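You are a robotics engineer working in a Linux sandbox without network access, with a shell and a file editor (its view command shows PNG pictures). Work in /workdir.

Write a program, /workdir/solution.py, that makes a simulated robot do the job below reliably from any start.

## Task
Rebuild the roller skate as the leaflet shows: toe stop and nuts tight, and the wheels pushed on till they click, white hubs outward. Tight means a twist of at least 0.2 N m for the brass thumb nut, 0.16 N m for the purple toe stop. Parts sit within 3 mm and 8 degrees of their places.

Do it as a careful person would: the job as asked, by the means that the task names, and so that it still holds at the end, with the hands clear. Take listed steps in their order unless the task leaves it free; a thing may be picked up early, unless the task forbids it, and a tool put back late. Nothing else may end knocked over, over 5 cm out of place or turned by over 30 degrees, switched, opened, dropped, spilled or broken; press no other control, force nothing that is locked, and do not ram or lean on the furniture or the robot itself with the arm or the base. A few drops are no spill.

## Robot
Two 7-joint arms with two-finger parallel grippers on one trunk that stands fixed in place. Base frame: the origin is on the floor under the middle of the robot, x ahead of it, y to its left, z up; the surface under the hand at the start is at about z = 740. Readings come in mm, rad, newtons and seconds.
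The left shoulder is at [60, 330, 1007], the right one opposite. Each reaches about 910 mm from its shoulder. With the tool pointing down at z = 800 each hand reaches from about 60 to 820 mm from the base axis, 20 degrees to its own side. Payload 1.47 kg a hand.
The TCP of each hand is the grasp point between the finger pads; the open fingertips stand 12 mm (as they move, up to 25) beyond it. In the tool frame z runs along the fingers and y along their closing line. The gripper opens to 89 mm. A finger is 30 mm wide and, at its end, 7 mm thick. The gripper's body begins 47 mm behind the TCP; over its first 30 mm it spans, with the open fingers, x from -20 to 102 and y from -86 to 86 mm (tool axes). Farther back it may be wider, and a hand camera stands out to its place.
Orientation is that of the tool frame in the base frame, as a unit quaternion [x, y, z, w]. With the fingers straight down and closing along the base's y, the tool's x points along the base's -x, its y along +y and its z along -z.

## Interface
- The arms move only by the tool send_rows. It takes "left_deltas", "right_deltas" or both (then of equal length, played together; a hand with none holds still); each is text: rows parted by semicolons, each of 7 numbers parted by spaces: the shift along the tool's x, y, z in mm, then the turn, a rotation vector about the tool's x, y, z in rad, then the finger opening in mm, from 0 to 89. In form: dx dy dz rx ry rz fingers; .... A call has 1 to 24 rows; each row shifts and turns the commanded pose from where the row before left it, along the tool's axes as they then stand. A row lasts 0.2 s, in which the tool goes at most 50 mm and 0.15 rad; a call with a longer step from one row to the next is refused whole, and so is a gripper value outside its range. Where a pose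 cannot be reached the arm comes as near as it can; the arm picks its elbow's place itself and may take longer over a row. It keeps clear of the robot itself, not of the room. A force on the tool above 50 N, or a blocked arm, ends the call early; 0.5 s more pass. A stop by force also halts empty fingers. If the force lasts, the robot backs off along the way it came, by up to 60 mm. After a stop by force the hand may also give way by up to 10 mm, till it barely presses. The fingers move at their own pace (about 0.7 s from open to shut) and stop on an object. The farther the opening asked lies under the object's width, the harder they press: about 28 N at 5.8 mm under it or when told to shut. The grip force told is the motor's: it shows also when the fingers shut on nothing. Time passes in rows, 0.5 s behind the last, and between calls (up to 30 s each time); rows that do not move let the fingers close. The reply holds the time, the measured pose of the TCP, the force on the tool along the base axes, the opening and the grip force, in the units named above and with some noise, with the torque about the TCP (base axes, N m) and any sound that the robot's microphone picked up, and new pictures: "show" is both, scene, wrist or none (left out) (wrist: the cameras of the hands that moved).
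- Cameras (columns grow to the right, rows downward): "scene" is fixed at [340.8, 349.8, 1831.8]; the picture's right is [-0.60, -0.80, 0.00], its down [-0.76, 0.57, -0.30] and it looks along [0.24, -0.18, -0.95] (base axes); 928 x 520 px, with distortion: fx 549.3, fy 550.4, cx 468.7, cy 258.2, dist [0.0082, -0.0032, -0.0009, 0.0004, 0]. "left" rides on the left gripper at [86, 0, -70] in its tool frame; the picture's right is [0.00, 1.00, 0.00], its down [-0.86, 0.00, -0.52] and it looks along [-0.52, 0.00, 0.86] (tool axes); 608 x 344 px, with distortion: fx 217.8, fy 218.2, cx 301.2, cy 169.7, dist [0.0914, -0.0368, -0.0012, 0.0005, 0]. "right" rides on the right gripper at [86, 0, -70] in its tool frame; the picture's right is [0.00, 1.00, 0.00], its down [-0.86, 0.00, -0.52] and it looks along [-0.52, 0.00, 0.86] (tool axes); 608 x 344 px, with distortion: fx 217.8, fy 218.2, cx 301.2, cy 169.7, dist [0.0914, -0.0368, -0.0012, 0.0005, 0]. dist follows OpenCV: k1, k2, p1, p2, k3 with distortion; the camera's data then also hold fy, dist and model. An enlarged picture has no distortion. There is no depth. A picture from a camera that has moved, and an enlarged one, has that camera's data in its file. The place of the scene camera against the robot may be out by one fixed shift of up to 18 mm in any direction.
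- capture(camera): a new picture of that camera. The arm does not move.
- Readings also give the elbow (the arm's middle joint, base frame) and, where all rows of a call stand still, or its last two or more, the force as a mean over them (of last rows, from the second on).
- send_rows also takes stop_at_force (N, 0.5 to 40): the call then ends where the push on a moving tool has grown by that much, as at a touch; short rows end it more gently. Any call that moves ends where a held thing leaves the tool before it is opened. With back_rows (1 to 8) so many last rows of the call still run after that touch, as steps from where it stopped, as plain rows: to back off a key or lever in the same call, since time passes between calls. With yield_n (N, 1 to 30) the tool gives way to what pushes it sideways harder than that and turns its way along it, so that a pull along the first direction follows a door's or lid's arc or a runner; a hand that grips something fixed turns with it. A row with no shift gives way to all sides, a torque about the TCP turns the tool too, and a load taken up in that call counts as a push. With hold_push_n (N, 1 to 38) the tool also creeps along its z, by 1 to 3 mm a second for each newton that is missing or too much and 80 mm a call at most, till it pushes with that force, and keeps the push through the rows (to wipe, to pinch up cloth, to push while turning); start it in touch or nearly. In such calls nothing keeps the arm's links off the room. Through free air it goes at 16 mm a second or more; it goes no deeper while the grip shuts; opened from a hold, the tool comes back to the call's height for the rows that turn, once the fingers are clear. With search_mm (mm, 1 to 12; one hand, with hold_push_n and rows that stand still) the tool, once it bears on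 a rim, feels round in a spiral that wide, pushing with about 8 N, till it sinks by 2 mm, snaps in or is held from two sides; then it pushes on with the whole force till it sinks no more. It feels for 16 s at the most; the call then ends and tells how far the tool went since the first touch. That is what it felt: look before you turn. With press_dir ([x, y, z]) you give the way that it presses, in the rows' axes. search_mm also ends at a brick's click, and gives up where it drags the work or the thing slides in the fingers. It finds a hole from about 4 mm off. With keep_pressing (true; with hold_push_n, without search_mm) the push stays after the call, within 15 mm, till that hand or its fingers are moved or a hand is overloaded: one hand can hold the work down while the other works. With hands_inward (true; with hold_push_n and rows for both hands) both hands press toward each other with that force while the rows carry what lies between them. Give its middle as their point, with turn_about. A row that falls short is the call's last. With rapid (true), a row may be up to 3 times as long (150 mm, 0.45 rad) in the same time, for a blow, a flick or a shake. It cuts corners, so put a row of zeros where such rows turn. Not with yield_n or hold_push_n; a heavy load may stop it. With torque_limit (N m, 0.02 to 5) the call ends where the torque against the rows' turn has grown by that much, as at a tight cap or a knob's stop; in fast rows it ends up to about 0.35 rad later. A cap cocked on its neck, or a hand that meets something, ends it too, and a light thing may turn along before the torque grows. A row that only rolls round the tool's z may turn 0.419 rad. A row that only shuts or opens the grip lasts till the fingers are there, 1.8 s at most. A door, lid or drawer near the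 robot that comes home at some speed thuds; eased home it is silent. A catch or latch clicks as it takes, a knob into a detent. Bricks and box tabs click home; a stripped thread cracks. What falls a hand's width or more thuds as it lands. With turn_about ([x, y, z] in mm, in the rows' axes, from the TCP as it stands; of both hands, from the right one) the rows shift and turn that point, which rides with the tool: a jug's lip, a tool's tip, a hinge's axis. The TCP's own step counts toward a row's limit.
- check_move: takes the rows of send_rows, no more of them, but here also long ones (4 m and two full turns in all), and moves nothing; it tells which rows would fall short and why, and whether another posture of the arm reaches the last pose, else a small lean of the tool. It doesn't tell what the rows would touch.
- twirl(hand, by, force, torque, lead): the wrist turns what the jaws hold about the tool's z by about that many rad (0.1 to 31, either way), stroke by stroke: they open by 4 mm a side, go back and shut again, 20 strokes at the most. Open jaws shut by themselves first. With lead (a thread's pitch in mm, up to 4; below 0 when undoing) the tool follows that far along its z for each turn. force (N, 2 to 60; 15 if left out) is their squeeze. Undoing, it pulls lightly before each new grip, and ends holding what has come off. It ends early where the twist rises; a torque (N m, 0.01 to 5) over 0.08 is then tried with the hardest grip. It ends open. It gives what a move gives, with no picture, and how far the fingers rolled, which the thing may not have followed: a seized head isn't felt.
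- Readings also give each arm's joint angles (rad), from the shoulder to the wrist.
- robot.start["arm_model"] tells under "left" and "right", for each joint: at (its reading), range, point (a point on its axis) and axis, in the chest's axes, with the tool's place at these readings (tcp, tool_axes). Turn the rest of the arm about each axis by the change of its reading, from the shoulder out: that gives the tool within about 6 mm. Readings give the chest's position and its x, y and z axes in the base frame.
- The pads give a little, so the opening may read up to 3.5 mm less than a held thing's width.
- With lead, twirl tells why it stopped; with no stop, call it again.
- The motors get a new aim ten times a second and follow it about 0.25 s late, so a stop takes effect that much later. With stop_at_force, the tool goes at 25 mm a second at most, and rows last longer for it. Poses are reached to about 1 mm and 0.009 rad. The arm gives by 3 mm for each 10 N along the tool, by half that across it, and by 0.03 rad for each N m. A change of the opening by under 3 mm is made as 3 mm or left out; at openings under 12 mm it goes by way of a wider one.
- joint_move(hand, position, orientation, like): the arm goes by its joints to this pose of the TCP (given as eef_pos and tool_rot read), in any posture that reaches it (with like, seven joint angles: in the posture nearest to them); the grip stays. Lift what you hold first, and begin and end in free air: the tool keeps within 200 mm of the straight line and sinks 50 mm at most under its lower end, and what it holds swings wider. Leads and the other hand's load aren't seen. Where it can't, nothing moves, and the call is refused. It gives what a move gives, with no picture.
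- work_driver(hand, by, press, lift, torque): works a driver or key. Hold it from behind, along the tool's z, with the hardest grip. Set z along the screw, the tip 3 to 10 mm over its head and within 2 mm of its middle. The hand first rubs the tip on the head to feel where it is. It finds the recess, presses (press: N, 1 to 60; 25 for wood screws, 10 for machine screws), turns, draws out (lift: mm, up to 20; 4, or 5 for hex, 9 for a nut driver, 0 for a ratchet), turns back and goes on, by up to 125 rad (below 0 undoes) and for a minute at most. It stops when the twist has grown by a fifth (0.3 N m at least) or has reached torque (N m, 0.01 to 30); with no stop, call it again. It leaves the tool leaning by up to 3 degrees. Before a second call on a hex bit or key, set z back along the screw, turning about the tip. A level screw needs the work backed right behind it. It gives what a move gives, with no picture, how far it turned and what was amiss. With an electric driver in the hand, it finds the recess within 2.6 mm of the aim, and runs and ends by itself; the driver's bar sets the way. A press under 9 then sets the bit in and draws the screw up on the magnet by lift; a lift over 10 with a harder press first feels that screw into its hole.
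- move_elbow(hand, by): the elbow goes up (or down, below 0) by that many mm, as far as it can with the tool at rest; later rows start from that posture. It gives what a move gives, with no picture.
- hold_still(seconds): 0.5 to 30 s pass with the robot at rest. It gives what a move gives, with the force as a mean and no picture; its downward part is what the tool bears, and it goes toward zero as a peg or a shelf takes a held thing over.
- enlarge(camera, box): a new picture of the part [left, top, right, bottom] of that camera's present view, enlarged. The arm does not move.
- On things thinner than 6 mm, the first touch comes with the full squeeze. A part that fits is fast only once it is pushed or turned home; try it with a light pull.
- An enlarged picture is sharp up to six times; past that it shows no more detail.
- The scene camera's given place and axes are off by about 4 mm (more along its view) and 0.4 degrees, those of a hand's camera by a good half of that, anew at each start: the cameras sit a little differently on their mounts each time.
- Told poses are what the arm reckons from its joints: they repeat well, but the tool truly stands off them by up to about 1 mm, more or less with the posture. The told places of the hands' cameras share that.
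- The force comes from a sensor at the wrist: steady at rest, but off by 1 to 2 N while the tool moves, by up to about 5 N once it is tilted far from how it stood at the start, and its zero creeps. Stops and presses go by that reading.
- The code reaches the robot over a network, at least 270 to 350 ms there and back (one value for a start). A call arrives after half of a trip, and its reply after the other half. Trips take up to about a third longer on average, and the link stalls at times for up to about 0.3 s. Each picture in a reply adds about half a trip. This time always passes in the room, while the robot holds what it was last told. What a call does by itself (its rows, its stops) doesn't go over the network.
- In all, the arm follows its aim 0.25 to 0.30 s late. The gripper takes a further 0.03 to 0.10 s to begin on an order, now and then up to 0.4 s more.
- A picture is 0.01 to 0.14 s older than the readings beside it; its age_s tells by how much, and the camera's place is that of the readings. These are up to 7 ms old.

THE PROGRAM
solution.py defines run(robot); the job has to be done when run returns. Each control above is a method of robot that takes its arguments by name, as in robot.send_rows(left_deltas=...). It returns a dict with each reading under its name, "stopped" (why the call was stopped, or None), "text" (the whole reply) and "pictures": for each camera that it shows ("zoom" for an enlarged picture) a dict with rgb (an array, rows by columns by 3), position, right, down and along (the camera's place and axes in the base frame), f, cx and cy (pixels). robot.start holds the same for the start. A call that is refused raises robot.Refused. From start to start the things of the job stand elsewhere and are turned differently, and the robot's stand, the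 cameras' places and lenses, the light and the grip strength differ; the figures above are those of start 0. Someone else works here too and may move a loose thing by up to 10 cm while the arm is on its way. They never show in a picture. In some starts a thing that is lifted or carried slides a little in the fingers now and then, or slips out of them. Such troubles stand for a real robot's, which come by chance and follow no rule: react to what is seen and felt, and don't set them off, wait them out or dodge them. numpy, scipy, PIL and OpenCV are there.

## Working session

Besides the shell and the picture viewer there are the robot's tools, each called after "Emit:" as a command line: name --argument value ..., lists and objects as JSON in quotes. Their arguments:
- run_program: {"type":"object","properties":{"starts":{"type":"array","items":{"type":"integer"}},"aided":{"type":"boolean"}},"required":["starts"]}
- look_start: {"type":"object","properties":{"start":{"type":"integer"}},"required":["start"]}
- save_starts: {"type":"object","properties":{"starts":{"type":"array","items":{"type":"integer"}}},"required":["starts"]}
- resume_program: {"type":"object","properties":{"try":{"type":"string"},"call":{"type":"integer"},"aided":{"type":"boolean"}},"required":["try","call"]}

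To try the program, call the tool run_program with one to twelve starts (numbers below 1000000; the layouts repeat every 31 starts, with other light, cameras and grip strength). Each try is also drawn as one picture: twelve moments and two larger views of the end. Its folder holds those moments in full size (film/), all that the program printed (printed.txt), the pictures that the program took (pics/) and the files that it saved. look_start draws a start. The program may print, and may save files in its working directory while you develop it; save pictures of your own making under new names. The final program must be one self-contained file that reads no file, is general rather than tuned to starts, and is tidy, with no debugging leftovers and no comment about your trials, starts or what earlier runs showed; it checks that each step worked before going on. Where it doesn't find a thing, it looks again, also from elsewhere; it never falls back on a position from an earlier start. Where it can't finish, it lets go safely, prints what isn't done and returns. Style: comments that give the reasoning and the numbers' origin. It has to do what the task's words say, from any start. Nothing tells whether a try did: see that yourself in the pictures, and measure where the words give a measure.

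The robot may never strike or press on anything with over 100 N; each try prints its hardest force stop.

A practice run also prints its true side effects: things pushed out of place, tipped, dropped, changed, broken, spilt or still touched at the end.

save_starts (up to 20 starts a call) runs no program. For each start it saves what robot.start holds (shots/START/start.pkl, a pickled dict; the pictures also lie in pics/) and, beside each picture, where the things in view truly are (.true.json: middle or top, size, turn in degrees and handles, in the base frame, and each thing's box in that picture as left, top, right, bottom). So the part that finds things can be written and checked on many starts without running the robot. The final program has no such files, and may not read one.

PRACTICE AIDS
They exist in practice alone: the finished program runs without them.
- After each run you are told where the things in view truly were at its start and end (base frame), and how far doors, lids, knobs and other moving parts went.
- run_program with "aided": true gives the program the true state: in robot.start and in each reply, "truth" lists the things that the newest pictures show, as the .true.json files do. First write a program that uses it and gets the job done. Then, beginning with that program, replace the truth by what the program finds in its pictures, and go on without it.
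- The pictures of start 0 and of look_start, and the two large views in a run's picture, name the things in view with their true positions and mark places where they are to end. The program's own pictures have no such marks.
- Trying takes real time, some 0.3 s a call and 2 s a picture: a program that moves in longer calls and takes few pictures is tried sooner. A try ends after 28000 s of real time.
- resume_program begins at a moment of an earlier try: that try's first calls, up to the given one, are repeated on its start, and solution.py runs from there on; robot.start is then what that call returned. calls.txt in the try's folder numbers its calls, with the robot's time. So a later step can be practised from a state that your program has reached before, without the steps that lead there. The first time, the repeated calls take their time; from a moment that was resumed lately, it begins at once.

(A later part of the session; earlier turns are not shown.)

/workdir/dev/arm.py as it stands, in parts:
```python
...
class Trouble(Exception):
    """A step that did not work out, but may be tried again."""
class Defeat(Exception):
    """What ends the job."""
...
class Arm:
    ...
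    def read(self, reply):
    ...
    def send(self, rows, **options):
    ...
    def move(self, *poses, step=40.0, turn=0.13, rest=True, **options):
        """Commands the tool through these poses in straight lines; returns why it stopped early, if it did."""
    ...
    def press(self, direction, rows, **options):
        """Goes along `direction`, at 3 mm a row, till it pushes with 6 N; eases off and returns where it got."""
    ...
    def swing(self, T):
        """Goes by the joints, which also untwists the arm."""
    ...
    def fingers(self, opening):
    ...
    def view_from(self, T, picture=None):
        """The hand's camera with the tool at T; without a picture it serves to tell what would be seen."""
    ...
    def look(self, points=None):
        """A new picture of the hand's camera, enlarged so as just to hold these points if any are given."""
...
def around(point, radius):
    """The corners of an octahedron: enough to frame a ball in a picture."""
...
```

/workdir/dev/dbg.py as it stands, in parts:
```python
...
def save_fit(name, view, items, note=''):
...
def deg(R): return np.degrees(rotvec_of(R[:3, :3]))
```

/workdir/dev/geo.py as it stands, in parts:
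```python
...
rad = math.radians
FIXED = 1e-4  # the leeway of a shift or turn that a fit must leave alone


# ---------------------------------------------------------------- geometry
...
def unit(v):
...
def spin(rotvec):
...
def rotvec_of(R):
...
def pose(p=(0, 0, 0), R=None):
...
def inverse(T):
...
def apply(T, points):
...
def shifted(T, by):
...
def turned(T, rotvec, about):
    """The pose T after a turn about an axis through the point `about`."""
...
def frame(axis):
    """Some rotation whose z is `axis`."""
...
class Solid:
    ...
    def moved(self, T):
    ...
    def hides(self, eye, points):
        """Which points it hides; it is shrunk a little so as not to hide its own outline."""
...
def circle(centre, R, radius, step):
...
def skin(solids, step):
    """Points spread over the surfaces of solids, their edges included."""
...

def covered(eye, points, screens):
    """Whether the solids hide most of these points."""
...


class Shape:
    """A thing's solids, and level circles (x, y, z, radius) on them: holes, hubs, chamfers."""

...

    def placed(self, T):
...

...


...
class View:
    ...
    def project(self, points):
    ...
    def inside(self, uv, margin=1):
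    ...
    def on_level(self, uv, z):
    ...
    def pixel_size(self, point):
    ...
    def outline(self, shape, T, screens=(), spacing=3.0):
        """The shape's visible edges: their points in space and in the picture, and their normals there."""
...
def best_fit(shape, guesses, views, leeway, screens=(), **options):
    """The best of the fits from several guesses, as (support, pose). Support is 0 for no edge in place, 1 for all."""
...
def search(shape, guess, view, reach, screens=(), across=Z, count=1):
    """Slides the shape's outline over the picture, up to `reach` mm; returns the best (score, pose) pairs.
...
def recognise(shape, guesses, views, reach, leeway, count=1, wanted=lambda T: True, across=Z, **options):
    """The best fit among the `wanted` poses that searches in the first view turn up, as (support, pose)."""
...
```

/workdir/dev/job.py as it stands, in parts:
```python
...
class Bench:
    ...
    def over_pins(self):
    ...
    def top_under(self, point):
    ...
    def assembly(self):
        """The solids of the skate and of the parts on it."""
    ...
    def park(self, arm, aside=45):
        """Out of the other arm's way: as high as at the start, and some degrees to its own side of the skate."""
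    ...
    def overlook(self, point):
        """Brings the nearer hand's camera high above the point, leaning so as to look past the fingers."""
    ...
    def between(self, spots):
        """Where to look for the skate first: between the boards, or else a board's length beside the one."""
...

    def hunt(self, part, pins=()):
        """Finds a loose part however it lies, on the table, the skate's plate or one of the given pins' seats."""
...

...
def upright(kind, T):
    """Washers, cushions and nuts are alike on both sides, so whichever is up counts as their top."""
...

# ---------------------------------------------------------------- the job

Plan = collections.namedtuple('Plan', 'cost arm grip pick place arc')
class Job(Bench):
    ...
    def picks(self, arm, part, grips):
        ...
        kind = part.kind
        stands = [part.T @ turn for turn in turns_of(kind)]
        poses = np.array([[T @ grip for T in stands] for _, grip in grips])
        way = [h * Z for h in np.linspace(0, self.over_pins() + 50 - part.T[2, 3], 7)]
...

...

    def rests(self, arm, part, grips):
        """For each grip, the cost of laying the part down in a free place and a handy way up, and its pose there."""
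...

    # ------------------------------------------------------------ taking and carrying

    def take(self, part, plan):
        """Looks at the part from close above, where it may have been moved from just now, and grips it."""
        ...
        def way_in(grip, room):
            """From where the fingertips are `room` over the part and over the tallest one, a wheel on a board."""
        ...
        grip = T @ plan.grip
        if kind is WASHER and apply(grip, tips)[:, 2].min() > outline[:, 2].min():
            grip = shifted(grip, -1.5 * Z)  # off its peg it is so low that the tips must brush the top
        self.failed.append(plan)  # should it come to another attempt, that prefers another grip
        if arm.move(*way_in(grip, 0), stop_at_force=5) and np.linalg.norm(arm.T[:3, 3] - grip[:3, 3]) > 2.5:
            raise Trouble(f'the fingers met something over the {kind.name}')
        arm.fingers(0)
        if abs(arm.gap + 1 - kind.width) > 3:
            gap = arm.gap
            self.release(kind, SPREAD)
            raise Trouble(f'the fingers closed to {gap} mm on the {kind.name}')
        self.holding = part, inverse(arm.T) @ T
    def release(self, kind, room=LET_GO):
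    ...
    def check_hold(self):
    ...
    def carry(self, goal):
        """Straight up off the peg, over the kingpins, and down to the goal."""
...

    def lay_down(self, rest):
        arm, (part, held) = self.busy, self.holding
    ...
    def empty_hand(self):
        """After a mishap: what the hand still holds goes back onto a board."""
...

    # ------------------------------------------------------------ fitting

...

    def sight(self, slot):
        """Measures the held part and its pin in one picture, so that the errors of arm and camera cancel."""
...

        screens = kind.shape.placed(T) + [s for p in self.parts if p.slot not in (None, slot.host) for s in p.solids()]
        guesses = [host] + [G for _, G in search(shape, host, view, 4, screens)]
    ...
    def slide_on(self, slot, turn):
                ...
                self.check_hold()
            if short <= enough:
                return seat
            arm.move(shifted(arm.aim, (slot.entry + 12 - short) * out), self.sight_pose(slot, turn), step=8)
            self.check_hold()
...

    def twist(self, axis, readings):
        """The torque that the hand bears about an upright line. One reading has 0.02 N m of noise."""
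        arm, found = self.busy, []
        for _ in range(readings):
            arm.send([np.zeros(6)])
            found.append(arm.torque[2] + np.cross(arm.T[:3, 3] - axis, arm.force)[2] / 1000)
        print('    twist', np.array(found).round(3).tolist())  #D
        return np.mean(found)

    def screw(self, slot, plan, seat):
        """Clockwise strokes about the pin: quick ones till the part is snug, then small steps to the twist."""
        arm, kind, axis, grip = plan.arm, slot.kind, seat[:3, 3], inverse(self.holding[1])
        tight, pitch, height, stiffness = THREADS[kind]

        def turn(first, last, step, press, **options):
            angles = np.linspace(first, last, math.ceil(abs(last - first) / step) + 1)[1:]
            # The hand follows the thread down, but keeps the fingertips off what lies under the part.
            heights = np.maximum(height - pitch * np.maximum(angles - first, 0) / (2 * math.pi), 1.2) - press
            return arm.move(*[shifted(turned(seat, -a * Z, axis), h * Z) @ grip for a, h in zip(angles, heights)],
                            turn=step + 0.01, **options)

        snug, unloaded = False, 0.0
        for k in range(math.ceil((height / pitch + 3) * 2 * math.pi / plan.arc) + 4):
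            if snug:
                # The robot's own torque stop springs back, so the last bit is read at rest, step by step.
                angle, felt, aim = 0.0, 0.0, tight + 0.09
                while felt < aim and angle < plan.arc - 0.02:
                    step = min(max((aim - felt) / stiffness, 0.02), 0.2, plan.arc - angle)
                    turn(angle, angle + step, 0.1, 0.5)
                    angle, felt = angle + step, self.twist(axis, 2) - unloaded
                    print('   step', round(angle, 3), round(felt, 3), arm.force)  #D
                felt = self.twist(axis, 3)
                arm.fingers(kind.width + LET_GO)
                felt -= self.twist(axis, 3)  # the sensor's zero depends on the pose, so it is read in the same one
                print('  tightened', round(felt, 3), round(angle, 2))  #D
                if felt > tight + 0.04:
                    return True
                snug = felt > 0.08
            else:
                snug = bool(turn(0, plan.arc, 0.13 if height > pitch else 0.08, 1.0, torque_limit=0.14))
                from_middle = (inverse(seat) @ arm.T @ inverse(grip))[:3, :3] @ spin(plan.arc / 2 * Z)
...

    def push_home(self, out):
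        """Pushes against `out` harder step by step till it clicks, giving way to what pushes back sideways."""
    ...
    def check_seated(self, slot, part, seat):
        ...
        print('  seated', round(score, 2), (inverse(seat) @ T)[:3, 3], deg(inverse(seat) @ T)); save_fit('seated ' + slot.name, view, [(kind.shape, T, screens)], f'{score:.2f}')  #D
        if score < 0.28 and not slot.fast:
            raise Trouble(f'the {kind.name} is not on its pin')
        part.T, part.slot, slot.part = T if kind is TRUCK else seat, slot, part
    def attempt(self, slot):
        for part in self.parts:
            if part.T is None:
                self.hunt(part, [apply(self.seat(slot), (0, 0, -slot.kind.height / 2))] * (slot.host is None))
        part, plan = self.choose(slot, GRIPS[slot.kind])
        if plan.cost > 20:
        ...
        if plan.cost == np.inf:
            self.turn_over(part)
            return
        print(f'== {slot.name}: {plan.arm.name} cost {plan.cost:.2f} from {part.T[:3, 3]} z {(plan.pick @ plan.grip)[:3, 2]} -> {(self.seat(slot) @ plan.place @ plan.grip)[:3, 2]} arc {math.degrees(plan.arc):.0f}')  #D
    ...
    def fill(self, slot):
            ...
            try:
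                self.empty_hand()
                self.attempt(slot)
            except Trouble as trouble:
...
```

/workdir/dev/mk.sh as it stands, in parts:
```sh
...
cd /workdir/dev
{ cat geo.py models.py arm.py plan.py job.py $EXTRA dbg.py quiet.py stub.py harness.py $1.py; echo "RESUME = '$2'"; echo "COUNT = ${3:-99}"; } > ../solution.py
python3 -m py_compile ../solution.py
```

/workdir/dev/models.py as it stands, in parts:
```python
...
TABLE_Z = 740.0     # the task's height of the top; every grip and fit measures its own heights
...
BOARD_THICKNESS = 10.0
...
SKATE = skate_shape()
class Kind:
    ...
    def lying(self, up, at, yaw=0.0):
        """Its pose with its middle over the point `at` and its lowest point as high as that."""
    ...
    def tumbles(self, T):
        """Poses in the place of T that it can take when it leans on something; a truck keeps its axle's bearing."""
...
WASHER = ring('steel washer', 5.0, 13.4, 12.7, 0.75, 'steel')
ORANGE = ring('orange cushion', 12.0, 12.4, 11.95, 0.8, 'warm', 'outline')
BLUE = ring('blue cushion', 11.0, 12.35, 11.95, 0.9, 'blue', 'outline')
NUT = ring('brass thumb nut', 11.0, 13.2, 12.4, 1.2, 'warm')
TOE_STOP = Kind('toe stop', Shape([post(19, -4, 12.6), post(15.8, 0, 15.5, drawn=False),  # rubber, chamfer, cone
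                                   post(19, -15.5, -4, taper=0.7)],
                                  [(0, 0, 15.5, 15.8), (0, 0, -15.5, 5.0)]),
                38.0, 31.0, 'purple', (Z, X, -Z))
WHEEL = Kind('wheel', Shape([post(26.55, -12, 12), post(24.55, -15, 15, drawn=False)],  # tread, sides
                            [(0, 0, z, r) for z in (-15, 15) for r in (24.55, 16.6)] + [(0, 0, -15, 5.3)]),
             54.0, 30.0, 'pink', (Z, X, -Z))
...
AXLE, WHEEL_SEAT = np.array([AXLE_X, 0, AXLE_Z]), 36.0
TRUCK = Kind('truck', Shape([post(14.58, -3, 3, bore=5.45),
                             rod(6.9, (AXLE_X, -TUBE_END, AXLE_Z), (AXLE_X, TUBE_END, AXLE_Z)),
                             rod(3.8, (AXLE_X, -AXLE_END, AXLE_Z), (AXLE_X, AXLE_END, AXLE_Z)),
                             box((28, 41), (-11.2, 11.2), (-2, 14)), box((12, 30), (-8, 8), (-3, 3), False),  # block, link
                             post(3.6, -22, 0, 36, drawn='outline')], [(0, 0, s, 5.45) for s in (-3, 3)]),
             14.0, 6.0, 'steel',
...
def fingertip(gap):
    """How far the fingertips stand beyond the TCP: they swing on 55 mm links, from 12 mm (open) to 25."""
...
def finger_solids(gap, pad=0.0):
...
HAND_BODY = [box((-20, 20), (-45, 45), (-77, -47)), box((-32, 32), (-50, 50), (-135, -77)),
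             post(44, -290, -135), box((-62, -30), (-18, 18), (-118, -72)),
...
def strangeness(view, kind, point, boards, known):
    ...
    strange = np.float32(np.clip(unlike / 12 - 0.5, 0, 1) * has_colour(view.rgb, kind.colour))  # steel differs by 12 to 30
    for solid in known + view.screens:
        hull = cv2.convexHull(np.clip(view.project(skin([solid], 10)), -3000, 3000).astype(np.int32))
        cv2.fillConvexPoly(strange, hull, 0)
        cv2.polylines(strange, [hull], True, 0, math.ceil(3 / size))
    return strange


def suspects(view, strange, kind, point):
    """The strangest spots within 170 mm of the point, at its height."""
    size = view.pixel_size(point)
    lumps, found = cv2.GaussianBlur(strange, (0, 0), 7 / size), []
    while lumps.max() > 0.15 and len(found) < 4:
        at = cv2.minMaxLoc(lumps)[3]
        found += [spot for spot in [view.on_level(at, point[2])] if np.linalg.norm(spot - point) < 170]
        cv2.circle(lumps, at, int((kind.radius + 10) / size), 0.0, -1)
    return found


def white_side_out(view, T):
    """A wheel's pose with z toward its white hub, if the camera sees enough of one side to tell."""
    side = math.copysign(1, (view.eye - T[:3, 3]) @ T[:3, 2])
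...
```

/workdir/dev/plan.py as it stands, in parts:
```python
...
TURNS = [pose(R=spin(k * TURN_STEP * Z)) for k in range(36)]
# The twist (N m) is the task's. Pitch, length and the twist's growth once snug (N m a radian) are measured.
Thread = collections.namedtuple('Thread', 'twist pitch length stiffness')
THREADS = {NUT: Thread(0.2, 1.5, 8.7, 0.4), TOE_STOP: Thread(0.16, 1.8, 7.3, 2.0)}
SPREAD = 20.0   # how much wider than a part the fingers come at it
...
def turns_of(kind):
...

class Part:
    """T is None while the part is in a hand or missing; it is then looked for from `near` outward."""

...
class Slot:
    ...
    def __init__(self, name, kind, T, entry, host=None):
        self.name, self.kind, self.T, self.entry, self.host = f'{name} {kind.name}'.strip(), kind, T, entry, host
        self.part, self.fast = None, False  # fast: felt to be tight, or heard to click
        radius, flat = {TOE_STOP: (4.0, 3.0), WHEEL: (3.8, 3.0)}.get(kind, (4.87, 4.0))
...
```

View /tmp/a.png

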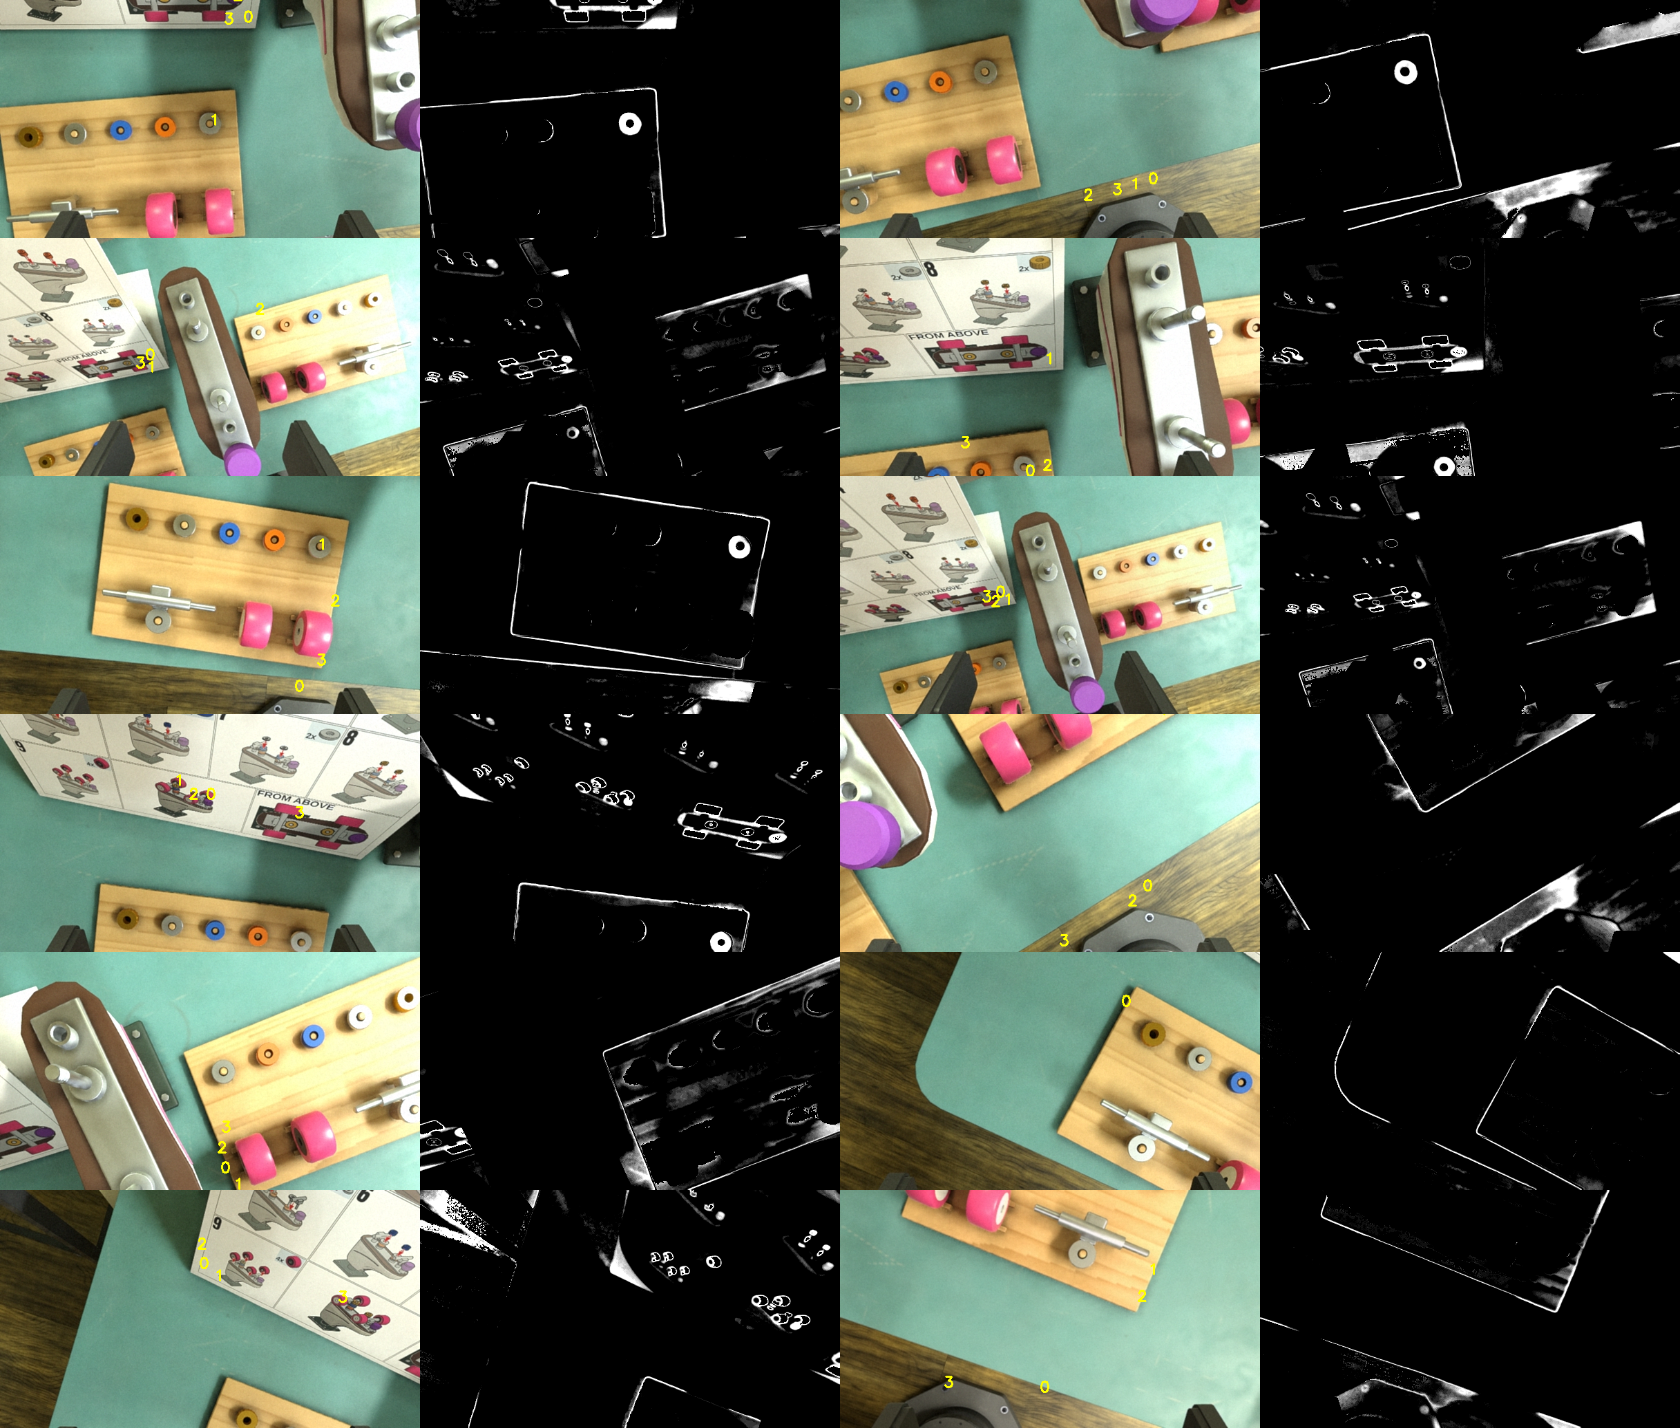

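```bash
cd /workdir/dev
python3 - <<'EOF'
m=open('models.py').read()
m=m.replace("""    for solid in known + view.screens:
        hull = cv2.convexHull(np.clip(view.project(skin([solid], 10)), -3000, 3000).astype(np.int32))
        cv2.fillConvexPoly(strange, hull, 0)
        cv2.polylines(strange, [hull], True, 0, math.ceil(3 / size))
    return strange
""","""    for solid in known + view.screens:
        hull = cv2.convexHull(np.clip(view.project(skin([solid], 10)), -3000, 3000).astype(np.int32))
        cv2.fillConvexPoly(strange, hull, 0)
    return cv2.morphologyEx(strange, cv2.MORPH_OPEN, np.ones((math.ceil(3.5 / size),) * 2))  # edges mix two tints
""")
old=m[m.index('def suspects('):m.index('def white_side_out(')]
m=m.replace(old,'''def suspects(view, strange, kind, point):
    """Up to six strange lumps within 170 mm of the point, at its height; the near ones count for more."""
    size, lumps = view.pixel_size(point), []
    blurred = cv2.GaussianBlur(strange, (0, 0), 7 / size)
    while blurred.max() > 0.12:
        _, most, _, at = cv2.minMaxLoc(blurred)
        spot = view.on_level(at, point[2])
        lumps.append((np.linalg.norm(spot - point), most, spot))
        cv2.circle(blurred, at, int((kind.radius + 10) / size), 0.0, -1)
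    return [spot for away, _, spot in sorted(lumps, key=lambda lump: lump[0] / 300 - lump[1]) if away < 170][:6]


''')
open('models.py','w').write(m)

j=open('job.py').read()
old=j[j.index("    def hunt(self, part"):j.index("# ---------------------------------------------------------------- the job")]
new='''    def hunt(self, part, on_pin=()):
        """Finds a loose part however it lies: on the table, on the skate, or in one of the poses `on_pin`."""
        part.T, level = None, TABLE_Z + BOARD_THICKNESS + 5
        # These looks overlap, and see behind the skate for each other.
        points = [np.r_[apply(self.skate, (x, y, 0))[:2], level] for x in (-170, 30) for y in range(-450, 451, 180)]
        points += [np.r_[part.near[:2], level], self.skate[:3, 3]]
        score, T = 0.0, None
        for point in sorted(points, key=lambda p: np.linalg.norm((p - part.near) * (1, 1, 0.3))):
            for found in self.sightings(part.kind, point, on_pin):
                score, T = max((score, T), found, key=lambda found: found[0])
                if score > 0.5:  # other things imitate a part up to about 0.4
                    part.T, part.near = T, T[:3, 3]
                    return
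        if score < 0.35:
            raise Defeat(f'a {part.kind.name} is not to be found')
        part.T, part.near = T, T[:3, 3]

    def sightings(self, kind, point, on_pin):
        """What may be a stray part of this kind round the point, as (support, pose), the likeliest first."""
        arm, on_skate = self.overlook(point), point[2] > TABLE_Z + 50
        wide, stand = arm.look(around(point, 150)), arm.aim
        known = [s for part in self.parts if part.T is not None and not part.slot for s in part.solids()]
        strange = strangeness(wide, kind, point, self.boards, known + self.assembly() * (not on_skate))
        like = [part.T[:3, 3] for part in self.parts if part.kind is kind and part.T is not None]
        if on_skate:  # steel on steel has no tint of its own, so all of the plate is searched
            places = [(list(on_pin), 8)] + [(kind.lies(apply(self.skate, (x, 0, -2))), 50) for x in (-80, 0, 80)]
        else:
            places = [(kind.lies(np.r_[spot[:2], self.top_under(spot)]), 10 + kind.radius / 2)
                      for spot in suspects(wide, strange, kind, point)]
        print('  wide', kind.name, point, [(p[0][0][:3, 3].round()).tolist() for p in places if p[0]]); save_fit('wide ' + kind.name, wide, [])  #D

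        def stray(T):
            uv = wide.project(apply(T, 0.85 * kind.skin + 0.15 * kind.middle))
            columns, rows = uv[wide.inside(uv)].astype(int).T
            return strange[rows, columns].sum() > 0.2 * len(uv) and all(np.linalg.norm(T[:3, 3] - p) > 12 for p in like)
        for lies, reach in (place for place in places if place[0]):
            view = arm.look(around(apply(lies[0], kind.middle), kind.radius + reach + 8))
            _, T = recognise(kind.shape, lies, [view], reach, LEANING, 3, stray)
            if T is None:
                continue
            score, T = recognise(kind.shape, [T] + kind.tumbles(T), [view], 10, LEANING)
            print('  stray', round(score, 2), T[:3, 3], T[2, :3]); save_fit('stray ' + kind.name, view, [(kind.shape, T)], f'{score:.2f}')  #D
            if score > 0.33:
                score, T = self.measure(kind, T, view, lies)
                yield score * stray(T), T
                arm.move(stand)

    def measure(self, kind, T, view, lies):
        """A second look from 150 mm aside gives a part's height, and tells whether it is level like one of the `lies`."""
        arm, middle, screens = self.busy, apply(T, kind.middle), self.assembly()
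        over, inward = np.r_[middle[:2], view.eye[2]], unit((arm.chain.shoulder - middle) * (1, 1, 0))

        def merit(way):
            """Best along a level hole, to see a wheel's hub; rather inward; and with nothing in between."""
            other = arm.view_from(shifted(arm.aim, over + 150 * way - view.eye))
            hidden = np.any([s.hides(other.eye, apply(T, kind.skin)) for s in screens + other.screens], 0).mean()
            return abs(way @ T[:3, 2]) + 0.5 * way @ inward - 4 * hidden + min(np.linalg.norm(other.eye - view.eye) / 50, 3)
        arm.move(shifted(arm.aim, over + 150 * max((turn[:3, 0] for turn in TURNS), key=merit) - view.eye))
        views = [view, arm.look(around(middle, kind.radius + 20))]
        along = (middle - view.eye) / (middle[2] - view.eye[2])
        _, T = best_fit(kind.shape, [shifted(T, h * along) for h in range(-15, 36, 5)], views, LEANING, pull=12)
        leaning = recognise(kind.shape, [T] + kind.tumbles(T), views, 8, LEANING)
        middle = apply(leaning[1], kind.middle)
        level = (3, 3, 3) + (0.1 if kind is TRUCK else 0.005,) * 2 + (0.1,)
        score, T = recognise(kind.shape, [shifted(L, middle - apply(L, kind.middle)) for L in lies], views, 8, level)
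        air = apply(T, kind.skin)[:, 2].min() - self.top_under(middle)
        print('  two looks', round(score, 2), T[:3, 3], T[2, :3], 'air', round(air, 1), 'leaning', round(leaning[0], 2), leaning[1][:3, 3], leaning[1][2, :3])  #D
        if leaning[0] > score + 0.05:
            score, T = leaning
        elif abs(air) < 3:  # it rests on a top, whose height is known better
            T = shifted(T, -air * along)
        [save_fit('stray2 ' + kind.name, v, [(kind.shape, T)], f'{score:.2f}') for v in views]  #D
        if kind is WHEEL:
            return score, white_side_out(max(views, key=lambda v: abs(unit(v.eye - middle) @ T[:3, 2])), T)
        return score, T if kind.two_sided or T[2, 2] >= 0 else T @ OVER


'''
j=j.replace(old,new)

old=j[j.index("    def rests(self, arm"):j.index("    # ------------------------------------------------------------ taking and carrying")]
new='''    def rest(self, arm, part, grip, slot):
        """Where to lay down a part held so, as (cost, its pose): as upright as can be, near the arm that fits it."""
        kind, planner = part.kind, self.planner(arm, without=part)
        spots = [apply(board, (-48, y, 0)) for board in self.boards for y in (-70, 70)]  # a free strip
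        spots.append(apply(self.skate, (-200, 0, TABLE_Z - self.skate[2, 3])))  # where both arms reach
        rests = [(awkwardness(up) + drop / 3 + 2 * (np.linalg.norm(spot - self.fitter(slot).chain.shoulder) / 550) ** 4,
                  kind.lying(up, spot + drop * Z, yaw)) for up in ups_within_reach(grip)[:3] for spot in spots
                 for drop in (2, 9) for yaw in np.radians(np.arange(0, 360, 30))]
        rests = [(cost, T) for cost, T in rests if planner.room_for(apply(T, kind.skin)) > 1]
        if not rests:
            return np.inf, None
        hand, way = hand_points(kind.width + 6, kind.width + LET_GO), [h * Z for h in np.linspace(0, 200, 5)]
        cost, k = planner.best(kind, np.array([[T @ grip for _, T in rests]]), hand, way, [cost for cost, _ in rests])[0]
        return cost, rests[k][1]

    def fitter(self, slot):
        """The arm for which the slot is handier."""
        slot.fitter = slot.fitter or min(self.arms, key=lambda arm: min(p[0] for p in self.places(arm, slot, GRIPS[slot.kind])))
        return slot.fitter

    def meeting(self, giver, taker, kind, first):
        """How the other hand can take over a part held by the grip `first`, as (cost, its grip, the part's pose then)."""
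        hand, opened = hand_points(kind.width, kind.width + SPREAD), finger_solids(kind.width + LET_GO)
        around_giver = Planner(taker, [s.moved(first) for s in finger_solids(kind.width) + opened + HAND_BODY], np.zeros(3))
        seconds = [turn @ grip for _, grip in MORE_GRIPS[kind] for turn in turns_of(kind)[::9] if grip[2, 2] < -0.75]
        seconds = [(around_giver.crowding(G, np.full((2, 3), 1e3), hand, [-back * G[:3, 2] for back in (0, 30, 70, 150)])
                    + 3 * G[:3, 2] @ first[:3, 2] + 3, G) for G in seconds if G[:3, 2] @ first[:3, 2] < -0.2]
        across = unit((taker.chain.shoulder - giver.chain.shoulder) * (1, 1, 0))
        spots = [(1 - share) * giver.chain.shoulder + share * taker.chain.shoulder for share in (0.35, 0.5, 0.65)]
        spots = [np.r_[spot[:2], self.over_pins() + 170] + 520 * X for spot in spots]
        best = np.inf, None, None
        for own, second in sorted(seconds, key=lambda found: found[0])[:4]:
            if own < np.inf:  # the line from wrist to wrist lies about across the robot
                line_up = frame(first[:3, 2] - second[:3, 2]).T
                poses = np.array([pose(spot, spin(yaw * Z) @ frame(across) @ turn[:3, :3] @ line_up)
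                                  for spot in spots for yaw in (-0.4, 0, 0.4) for turn in TURNS])
                costs = own + sum(self.planner(arm).strain(poses @ grip @ pose(-back * Z))[0]
                                  for arm, grip in ((giver, first), (taker, second)) for back in (0, 130)) / 2
                best = min(best, (costs.min(), second, poses[costs.argmin()]), key=lambda found: found[0])
        return best

'''
j=j.replace(old,new)

old=j[j.index("    def lay_down(self, rest)"):j.index("    # ------------------------------------------------------------ fitting")]
new='''    def lay_down(self, slot):
        arm, (part, held) = self.busy, self.holding
        cost, rest = self.rest(arm, part, inverse(held), slot)
        if cost == np.inf:
            raise Defeat(f'there is no place to put the {part.kind.name} down')
        print('  lay down', arm.name, round(cost, 2), rest[:3, 3], rest[2, :3])  #D
        self.carry(shifted(rest, 25 * Z) @ inverse(held))
        arm.move(rest @ inverse(held), stop_at_force=4)
        self.release(part.kind)
        part.near = rest[:3, 3]

    def hand_over(self, second, meeting):
        """Shows the part to the other hand high over the table, which takes it by the grip `second`."""
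        giver, (part, held) = self.busy, self.holding
        taker, kind = self.arms[giver is self.arms[0]], part.kind
        giver.move(shifted(giver.aim, 5 * Z), shifted(giver.aim, 18 * Z), rest=False)
        for step in (self.rise, self.park, lambda arm: arm.swing(meeting @ inverse(held))):
            step(giver)
            self.check_hold()
        self.measure_held(giver.look(apply(giver.T @ held, 1.4 * kind.skin - 0.4 * kind.middle)))
        grip = giver.T @ self.holding[1] @ second
        taker.fingers(kind.width + SPREAD)
        taker.swing(grip @ pose(-130 * Z))
        if not taker.move(grip, stop_at_force=5):
            taker.fingers(0)
        taken = abs(taker.gap + 1 - kind.width) < 3
        print('  handed', taken, taker.gap, taker.force, giver.force, (inverse(grip) @ taker.T)[:3, 3])  #D
        if taken:
            self.busy, self.holding = taker, (part, inverse(taker.T) @ giver.T @ self.holding[1])
        idle = giver if taken else taker
        idle.fingers(kind.width + LET_GO)
        idle.move(idle.aim @ pose(-40 * Z), step=11, rest=False)
        idle.move(idle.aim @ pose(-90 * Z))
        for arm in (idle, self.busy):
            self.park(arm)
        self.check_hold()

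    def turn_over(self, part, slot):
        """For a part that lies so that no grip suits its slot: lays it down in a handier way, by one hand or by both."""
        kind, options = part.kind, []
        for arm, other in (self.arms, self.arms[::-1]):
            picks = zip(MORE_GRIPS[kind], self.picks(arm, part, MORE_GRIPS[kind]))
            plans = sorted((Plan(cost, arm, grip, T, None, 0.0) for (_, grip), (cost, T) in picks if cost < np.inf),
                           key=lambda plan: plan.cost)
            for plan in sorted(plans, key=lambda plan: plan.cost + awkwardness(ups_within_reach(plan.grip)[0]))[:6]:
                options.append((plan.cost + self.rest(arm, part, plan.grip, slot)[0], plan, None))
            for plan in plans[:4]:
                cost, second, meeting = self.meeting(arm, other, kind, plan.grip)
                if cost < np.inf:
                    options.append((plan.cost + cost + 4 + self.rest(other, part, second, slot)[0], plan, (second, meeting)))
        cost, plan, passing = min(options, key=lambda option: option[0], default=(np.inf, None, None))
        if cost == np.inf:
            raise Defeat(f'a {kind.name} lies where the fingers cannot get at it')
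        print(f'== turn over {kind.name}: {plan.arm.name} cost {cost:.2f} z {(plan.pick @ plan.grip)[:3, 2]}', passing and ('hand', (passing[1] @ plan.grip)[:3, 2], (passing[1] @ passing[0])[:3, 2], passing[1][:3, 3]))  #D
        self.take(part, plan)
        if passing:
            self.hand_over(*passing)
        self.lay_down(slot)

'''
j=j.replace(old,new)

j=j.replace("""        stands = [part.T @ turn for turn in turns_of(kind)]
""","""        sides = [part.T] + [part.T @ OVER] * (not kind.two_sided and part.T[2, 2] < 0.8)
        stands = [side @ turn for side in sides for turn in turns_of(kind)]
""")
j=j.replace("""        if kind is WASHER and apply(grip, tips)[:, 2].min() > outline[:, 2].min():
            grip = shifted(grip, -1.5 * Z)  # off its peg it is so low that the tips must brush the top
        self.failed.append(plan)  # should it come to another attempt, that prefers another grip
        if arm.move(*way_in(grip, 0), stop_at_force=5) and np.linalg.norm(arm.T[:3, 3] - grip[:3, 3]) > 2.5:
            raise Trouble(f'the fingers met something over the {kind.name}')
""","""        self.failed.append(plan)  # should it come to another attempt, that prefers another grip
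        if arm.move(*way_in(grip, 0), stop_at_force=5) and np.linalg.norm(arm.T[:3, 3] - grip[:3, 3]) > 2.5:
            raise Trouble(f'the fingers met something over the {kind.name}')
        if outline[:, 2].max() < self.top_under(T[:3, 3]) + 7:
            # Off its peg a washer is so low that the tips must brush the top; they grow 1.7 mm as they shut.
            arm.press(-Z, 3)
            arm.move(shifted(arm.aim, 1.7 * Z))
""")

old=j[j.index("    def sight(self, slot):"):j.index("        screens = kind.shape.placed(T) + [s for p in self.parts if p.slot not in")]
new='''    def measure_held(self, view):
        """Mostly a part sits as it was gripped. If it has slid, then between the pads and round their middle."""
        arm, (part, held) = self.busy, self.holding
        kind, guess, (_, closing, along) = part.kind, arm.T @ held, arm.T[:3, :3].T
        guesses = [guess] + [T for _, T in search(kind.shape, guess, view, 8, across=view.axes[2])]
        score, T = best_fit(kind.shape, guesses, [view], (1.5, 1.5, 0.15, 0.004, 0.004, 0.004), axes=view.axes.T)
        pads = arm.T[:3, 3] + (fingertip(arm.gap) - 8) * along
        guesses = [shifted(turned(guess, tilt * closing, pads), -sag * Z)
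                   for tilt in np.arange(-0.4, 0.41, 0.1) for sag in (0, 6)]
        roll = 0.15 if kind is TRUCK else 0.03
        if kind is TRUCK:  # its tube can roll as well
            guesses = [turned(G, a * G[:3, 1], apply(G, AXLE)) for G in guesses for a in (-0.25, 0, 0.25)]
        slid = recognise(kind.shape, guesses, [view], 10, (4, 0.5, 4, roll, 0.15, roll), across=view.axes[2],
                         axes=arm.T[:3, :3], pull=14)
        print('  held', round(score, 2), (inverse(guess) @ T)[:3, 3], deg(inverse(guess) @ T), 'slid', round(slid[0], 2), (inverse(guess) @ slid[1])[:3, 3], deg(inverse(guess) @ slid[1]))  #D
        if slid[0] > score + 0.1:  # the extra freedom alone gains up to 0.05, a tilt of 5 degrees 0.14 or more
            score, T = slid
        if score < 0.25:
            save_fit('unseen ' + kind.name, view, [(kind.shape, T)])  #D
            raise Trouble(f'the {kind.name} is not to be made out in the hand')
        self.holding = part, inverse(arm.T) @ T
        return T

    def sight(self, slot):
        """Measures the held part and its pin in one picture, so that the errors of arm and camera cancel."""
        arm, kind, seat = self.busy, slot.kind, self.seat(slot)
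        shape, host = (TRUCK.shape, slot.host.part.T) if slot.host else (SKATE, self.skate)
        points = [apply(arm.T @ self.holding[1], kind.skin) + 7 * d for d in (X, -X, Y, -Y)]
        points += [around(apply(seat, slot.pin_end), 16)] + [around(host[:3, 3], 18)] * (kind is WHEEL)
        view = arm.look(np.concatenate(points))
        T = self.measure_held(view)
'''
j=j.replace(old,new)
j=j.replace("""            if short <= enough:
                return seat
""","""            # A ring that sticks well down its pin is canted by the fingers, and will drop once they let go.
            if short <= enough or slot.kind in (WASHER, ORANGE, BLUE) and short < slot.entry - 6:
                return seat
""")

old=j[j.index("    def twist(self, axis"):j.index("    def push_home(self")]
new='''    def twist(self, axis, readings):
        """The torque that the hand bears about an upright line, from the last reading and some more.

        One reading has 0.02 N m of noise.
        """
        arm, found = self.busy, []
        for more in range(readings, -1, -1):
            found.append(arm.torque[2] + np.cross(arm.T[:3, 3] - axis, arm.force)[2] / 1000)
            if more:
                arm.send([np.zeros(6)])
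        return np.mean(found)

    def tighten(self, kind, axis, arc):
        """Grips a snug part and turns it in small steps; returns the highest twist, and the angle.

        The robot's own torque stop springs back, so the twist is read at rest. At about 0.3 N m the pads
        start to roll over the nut's facets, and it falls again.
        """
        arm, enough = self.busy, THREADS[kind].twist + 0.11
        zero, free = self.twist(axis, 3), arm.force
        arm.fingers(0)
        self.check_hold()
        angle, felt, peak = 0.0, 0.0, 0.0
        while peak < enough and angle < min(arc, 0.9) - 0.05 and (peak < 0.15 or felt > peak - 0.05):
            arm.move(shifted(turned(arm.aim, -0.05 * Z, axis), 0.2 * (arm.force - free)))  # it gives way sideways
            angle, felt = angle + 0.05, self.twist(axis, 1) - zero
            peak = max(peak, felt)
            print('   step', round(angle, 3), round(felt, 3), arm.force - free, arm.gap)  #D
        arm.fingers(kind.width + LET_GO)
        drift = self.twist(axis, 3) - zero
        print('  tightened', round(peak, 3), 'drift', round(drift, 3), round(angle, 2))  #D
        return peak - drift / 2, angle

    def screw(self, slot, plan, seat):
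        """Clockwise strokes about the pin: quick ones till the part is snug, then slow ones to the twist."""
        arm, kind, axis, grip = plan.arm, slot.kind, seat[:3, 3], inverse(self.holding[1])
        tight, pitch, height = THREADS[kind]

        def turn(first, last, step, press=0.0, **options):
            angles = np.linspace(first, last, math.ceil(abs(last - first) / step + 0.01) + 1)[1:]
            # The hand follows the thread down, but keeps the fingertips off what lies under the part.
            heights = np.maximum(height - pitch * np.maximum(angles - first, 0) / (2 * math.pi), 1.2) - press
            return arm.move(*[shifted(turned(seat, -a * Z, axis), h * Z) @ grip for a, h in zip(angles, heights)],
                            turn=step + 0.01, **options)

        snug, start, peaks = False, 0.0, []
        for _ in range(math.ceil((height / pitch + 3) * 2 * math.pi / plan.arc) + 6):
            if snug:
                peak, angle = self.tighten(kind, axis, plan.arc - start)
                snug, angle = peak > 0.08, start + angle
                peaks += [peak] * snug
                # A margin for the noise, unless several grips on other facets could do no better.
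                if peak > tight + 0.06 or len(peaks) == 6:
                    break
            else:
                arm.fingers(0)
                self.check_hold()
                snug = bool(turn(0, plan.arc, 0.13 if height > pitch else 0.08, 1.0, torque_limit=0.14))
                from_middle = (inverse(seat) @ arm.T @ inverse(grip))[:3, :3] @ spin(plan.arc / 2 * Z)
                angle = plan.arc / 2 - rotvec_of(from_middle)[2]
                print('  stroke', round(height, 2), snug, round(math.degrees(angle)), (inverse(seat) @ arm.T @ inverse(grip))[:3, 3], 'F', arm.force, arm.gap)  #D
                arm.fingers(kind.width + LET_GO)
            height, grip = height - pitch * angle / (2 * math.pi), plan.grip
            start = 0.21 * (len(peaks) % 3) * snug  # the nut has ten facets: a third of one further each time
            turn(angle + 0.01, start, 0.28, rapid=True)
        return max(peaks, default=0.0) > tight + 0.02

'''
j=j.replace(old,new)
j=j.replace("""        if score < 0.28 and not slot.fast:
""","""        if not slot.fast and (score < 0.28 or np.linalg.norm(T[:3, 3] - seat[:3, 3]) > 5):
""")
j=j.replace("""        for part in self.parts:
            if part.T is None:
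                self.hunt(part, [apply(self.seat(slot), (0, 0, -slot.kind.height / 2))] * (slot.host is None))
""","""        for part in self.parts:
            if part.T is None:
                self.hunt(part, [self.seat(slot) @ pose(out * Z) for out in np.linspace(0, slot.entry, 4)])
""")
j=j.replace("self.turn_over(part)\n","self.turn_over(part, slot)\n")
j=j.replace("""                self.empty_hand()
                self.attempt(slot)""","""                if self.holding:  # after a mishap
                    self.lay_down(slot)
                self.attempt(slot)""")
open('job.py','w').write(j)

p=open('plan.py').read()
p=p.replace("""# The twist (N m) is the task's. Pitch, length and the twist's growth once snug (N m a radian) are measured.
Thread = collections.namedtuple('Thread', 'twist pitch length stiffness')
THREADS = {NUT: Thread(0.2, 1.5, 8.7, 0.4), TOE_STOP: Thread(0.16, 1.8, 7.3, 2.0)}""","""OVER = pose(R=spin(math.pi * X))
# The twist (N m) is the task's; pitch and length are measured.
Thread = collections.namedtuple('Thread', 'twist pitch length')
THREADS = {NUT: Thread(0.2, 1.5, 8.7), TOE_STOP: Thread(0.16, 1.8, 7.3)}""")
p=p.replace("""class Part:
""",'''def ups_within_reach(grip):
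    """Directions in a part's frame that can point up while this grip holds it over a top, the most upright first."""
    ups = [spin(rad(angle) * Y)[:, 2] for angle in sorted(range(-165, 181, 15), key=abs)]
    return [up for up in ups if grip[:3, 2] @ up < -0.6] or ups


def awkwardness(up):
    """The cost of letting a part go with this direction up; from 30 degrees or less it still settles upright."""
    return (math.acos(min(up[2], 1)) / rad(15)) ** 2


class Part:
''')
p=p.replace("self.part, self.fast = None, False  # fast: felt to be tight, or heard to click","self.part, self.fitter, self.fast = None, None, False  # fast: felt to be tight, or heard to click")
open('plan.py','w').write(p)
g=open('geo.py').read()
g=g.replace("FIXED = 1e-4  # the leeway of a shift or turn that a fit must leave alone\n","FIXED = 1e-4  # the leeway of a shift or turn that a fit must leave alone\nLEANING = (3, 3, 3, 0.2, 0.2, 0.2)  # and the leeways of a part that may lie anyhow\n")
old=g[g.index('def covered('):g.index('class Shape:')]
g=g.replace(old,'')
open('geo.py','w').write(g)
EOF
grep -h '  seated' ../runs/025_start{5,7,19}/printed.txt ../runs/025_start{5,7,19}/log.txt 2>/dev/null | sed 's/  */ /g' | cut -c1-70 | awk '{printf "%s | ", $0; if (NR%3==0) print ""}'
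```

```text
 seated 0.61 [-0.17 -0.81 0.14] [-2.49 -0.05 -0. ] |  seated 0.59 [-0.54 -0.29 0.58] [-0.41 -0.48 0. ] |  seated 0.76 [-0.88 -0.58 -0.43] [ 0.22 -0.7 -0. ] | 
 seated 0.59 [0.56 0.13 6.02] [-0.46 1.64 0. ] |  seated 0.89 [ 0.3 -0.93 4.74] [ 0.21 -0.19 0. ] |  seated 0.64 [ 0.3 -0.4 -0.45] [-0.76 0.18 0. ] | 
 seated 0.57 [ 1.04 -0.42 0.42] [ 0.2 -0.19 0.27] |  seated 0.81 [0.54 0.85 2.91] [-1. 0.99 -0. ] |  seated 0.86 [ 1.03 -0.71 3.29] [-1.48 -1. -0. ] | 
 seated 0.66 [-0.84 -0.41 -0.23] [-0.78 1.12 0. ] |  seated 0.73 [ 0.97 -0.3 0.18] [ 0.51 -0.92 0. ] |  seated 0.5 [ 0.15 -0.56 0.14] [-0.12 0.18 0. ] | 
 seated 0.58 [-0.3 -0.38 0.98] [ 0.53 -0.06 -0. ] |  seated 0.56 [ 0.43 -0.2 -0.2 ] [-0.23 0.7 0. ] |  seated 0.5 [-1.58 -1.74 -1.06] [ 1.15 -2.12 0.01] | 
 seated 0.51 [-6.58 -1.21 -1.19] [-0.13 -0.59 0. ] |  seated 0.56 [ 1.81 -1.49 -0.94] [0.76 1.63 0. ] |  seated 0.78 [-0.6 -0.15 -1.68] [0.1 0.57 0. ] | 
 seated 0.79 [-0.79 0.26 -0.65] [ 0.09 -0.47 0. ] |  seated 0.7 [-1.34 -0.05 -1.83] [-0.26 3.57 0. ] |  seated 0.57 [-0.26 -0.21 0.86] [ 1.51 -0.44 -0. ] | 
 seated 0.64 [ 0.98 -0.31 2.07] [-0.01 -0.17 -0. ] |  seated 0.68 [-1.02 0.39 0.17] [-0.19 -0.04 -0.48] |  seated 0.66 [ 0.36 -0.58 0.73] [-0.66 0.12 0.35] | 
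 seated 0.87 [0.1 0.04 2.37] [-0.3 0.18 -0. ] |  seated 0.79 [-0.27 -0.51 1.89] [-1.3 0.37 -0. ] |  seated 0.82 [ 0.59 -0.67 0.27] [-0.5 0.29 0. ] | 
 seated 0.79 [ 0.59 -0.03 -1.54] [-0.59 0.18 -0. ] |  seated 0.6 [ 0.66 -0.6 -0.33] [-0.58 0.4 0. ] |  seated 0.57 [-0.33 -0.83 -0.36] [ 0.73 0.46 -0. ] | 
 seated 0.6 [0.45 0.06 0.23] [-0.26 -0.14 0. ] |  seated 0.61 [-1.49 -1.19 -0.59] [ 1.25 -1.22 -0. ] |  seated 0.65 [-1.4 -0.19 0.22] [-0.27 0.95 0.01] | 
 seated 0.58 [ 0.84 -1.09 -0.66] [ 0.69 -0.3 0. ] |  seated 0.74 [ 0.27 -0.02 1.1 ] [0.19 0.41 0. ] |  seated 0.69 [-0.48 -0.47 0.4 ] [0.04 0.16 0. ] | 
 seated 0.68 [-0.29 -0.11 1.2 ] [-0.1 0.04 -0. ] |  seated 0.67 [ 0.41 -1.02 2.31] [-0.48 -1.74 -0. ] |  seated 0.68 [-0.17 -0.17 1.86] [ 0.88 0.62 -0. ] | 
 seated 0.7 [-0.03 -0.15 1.25] [ 0.1 0.76 -0.31] |  seated 0.71 [ 1.11 -0.36 0.19] [ 0.02 -0.37 -0.24] |  seated 0.68 [-0.02 0.28 1.73] [-2.48 -0.2 -0. ] | 
 seated 0.8 [2.78 0.09 4.06] [-0.22 -0.5 -0. ] |  seated 0.76 [-0.47 -0.33 0.51] [-0.18 0.77 -0. ] |  seated 0.7 [0.59 0.62 0.84] [ 0.49 -1.4 -0. ] | 
 seated 0.68 [ 0.85 -0.44 1.84] [ 0.69 -0.9 -0. ] |  seated 0.62 [ 0.47 -0.84 1.38] [ 0.51 0.33 -0. ] |  seated 0.64 [-0.09 -0.55 -0.36] [ 0.19 -0.27 -0. ] | 
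 seated 0.49 [-0.88 -0.76 -1.09] [0.17 0.02 0. ] |  seated 0.67 [-0.58 -0.27 -0.02] [-0.4 -0.22 0. ] |  seated 0.63 [ 0.5 -1.78 -0.62] [ 1.51 0.36 -0. ] | 
```

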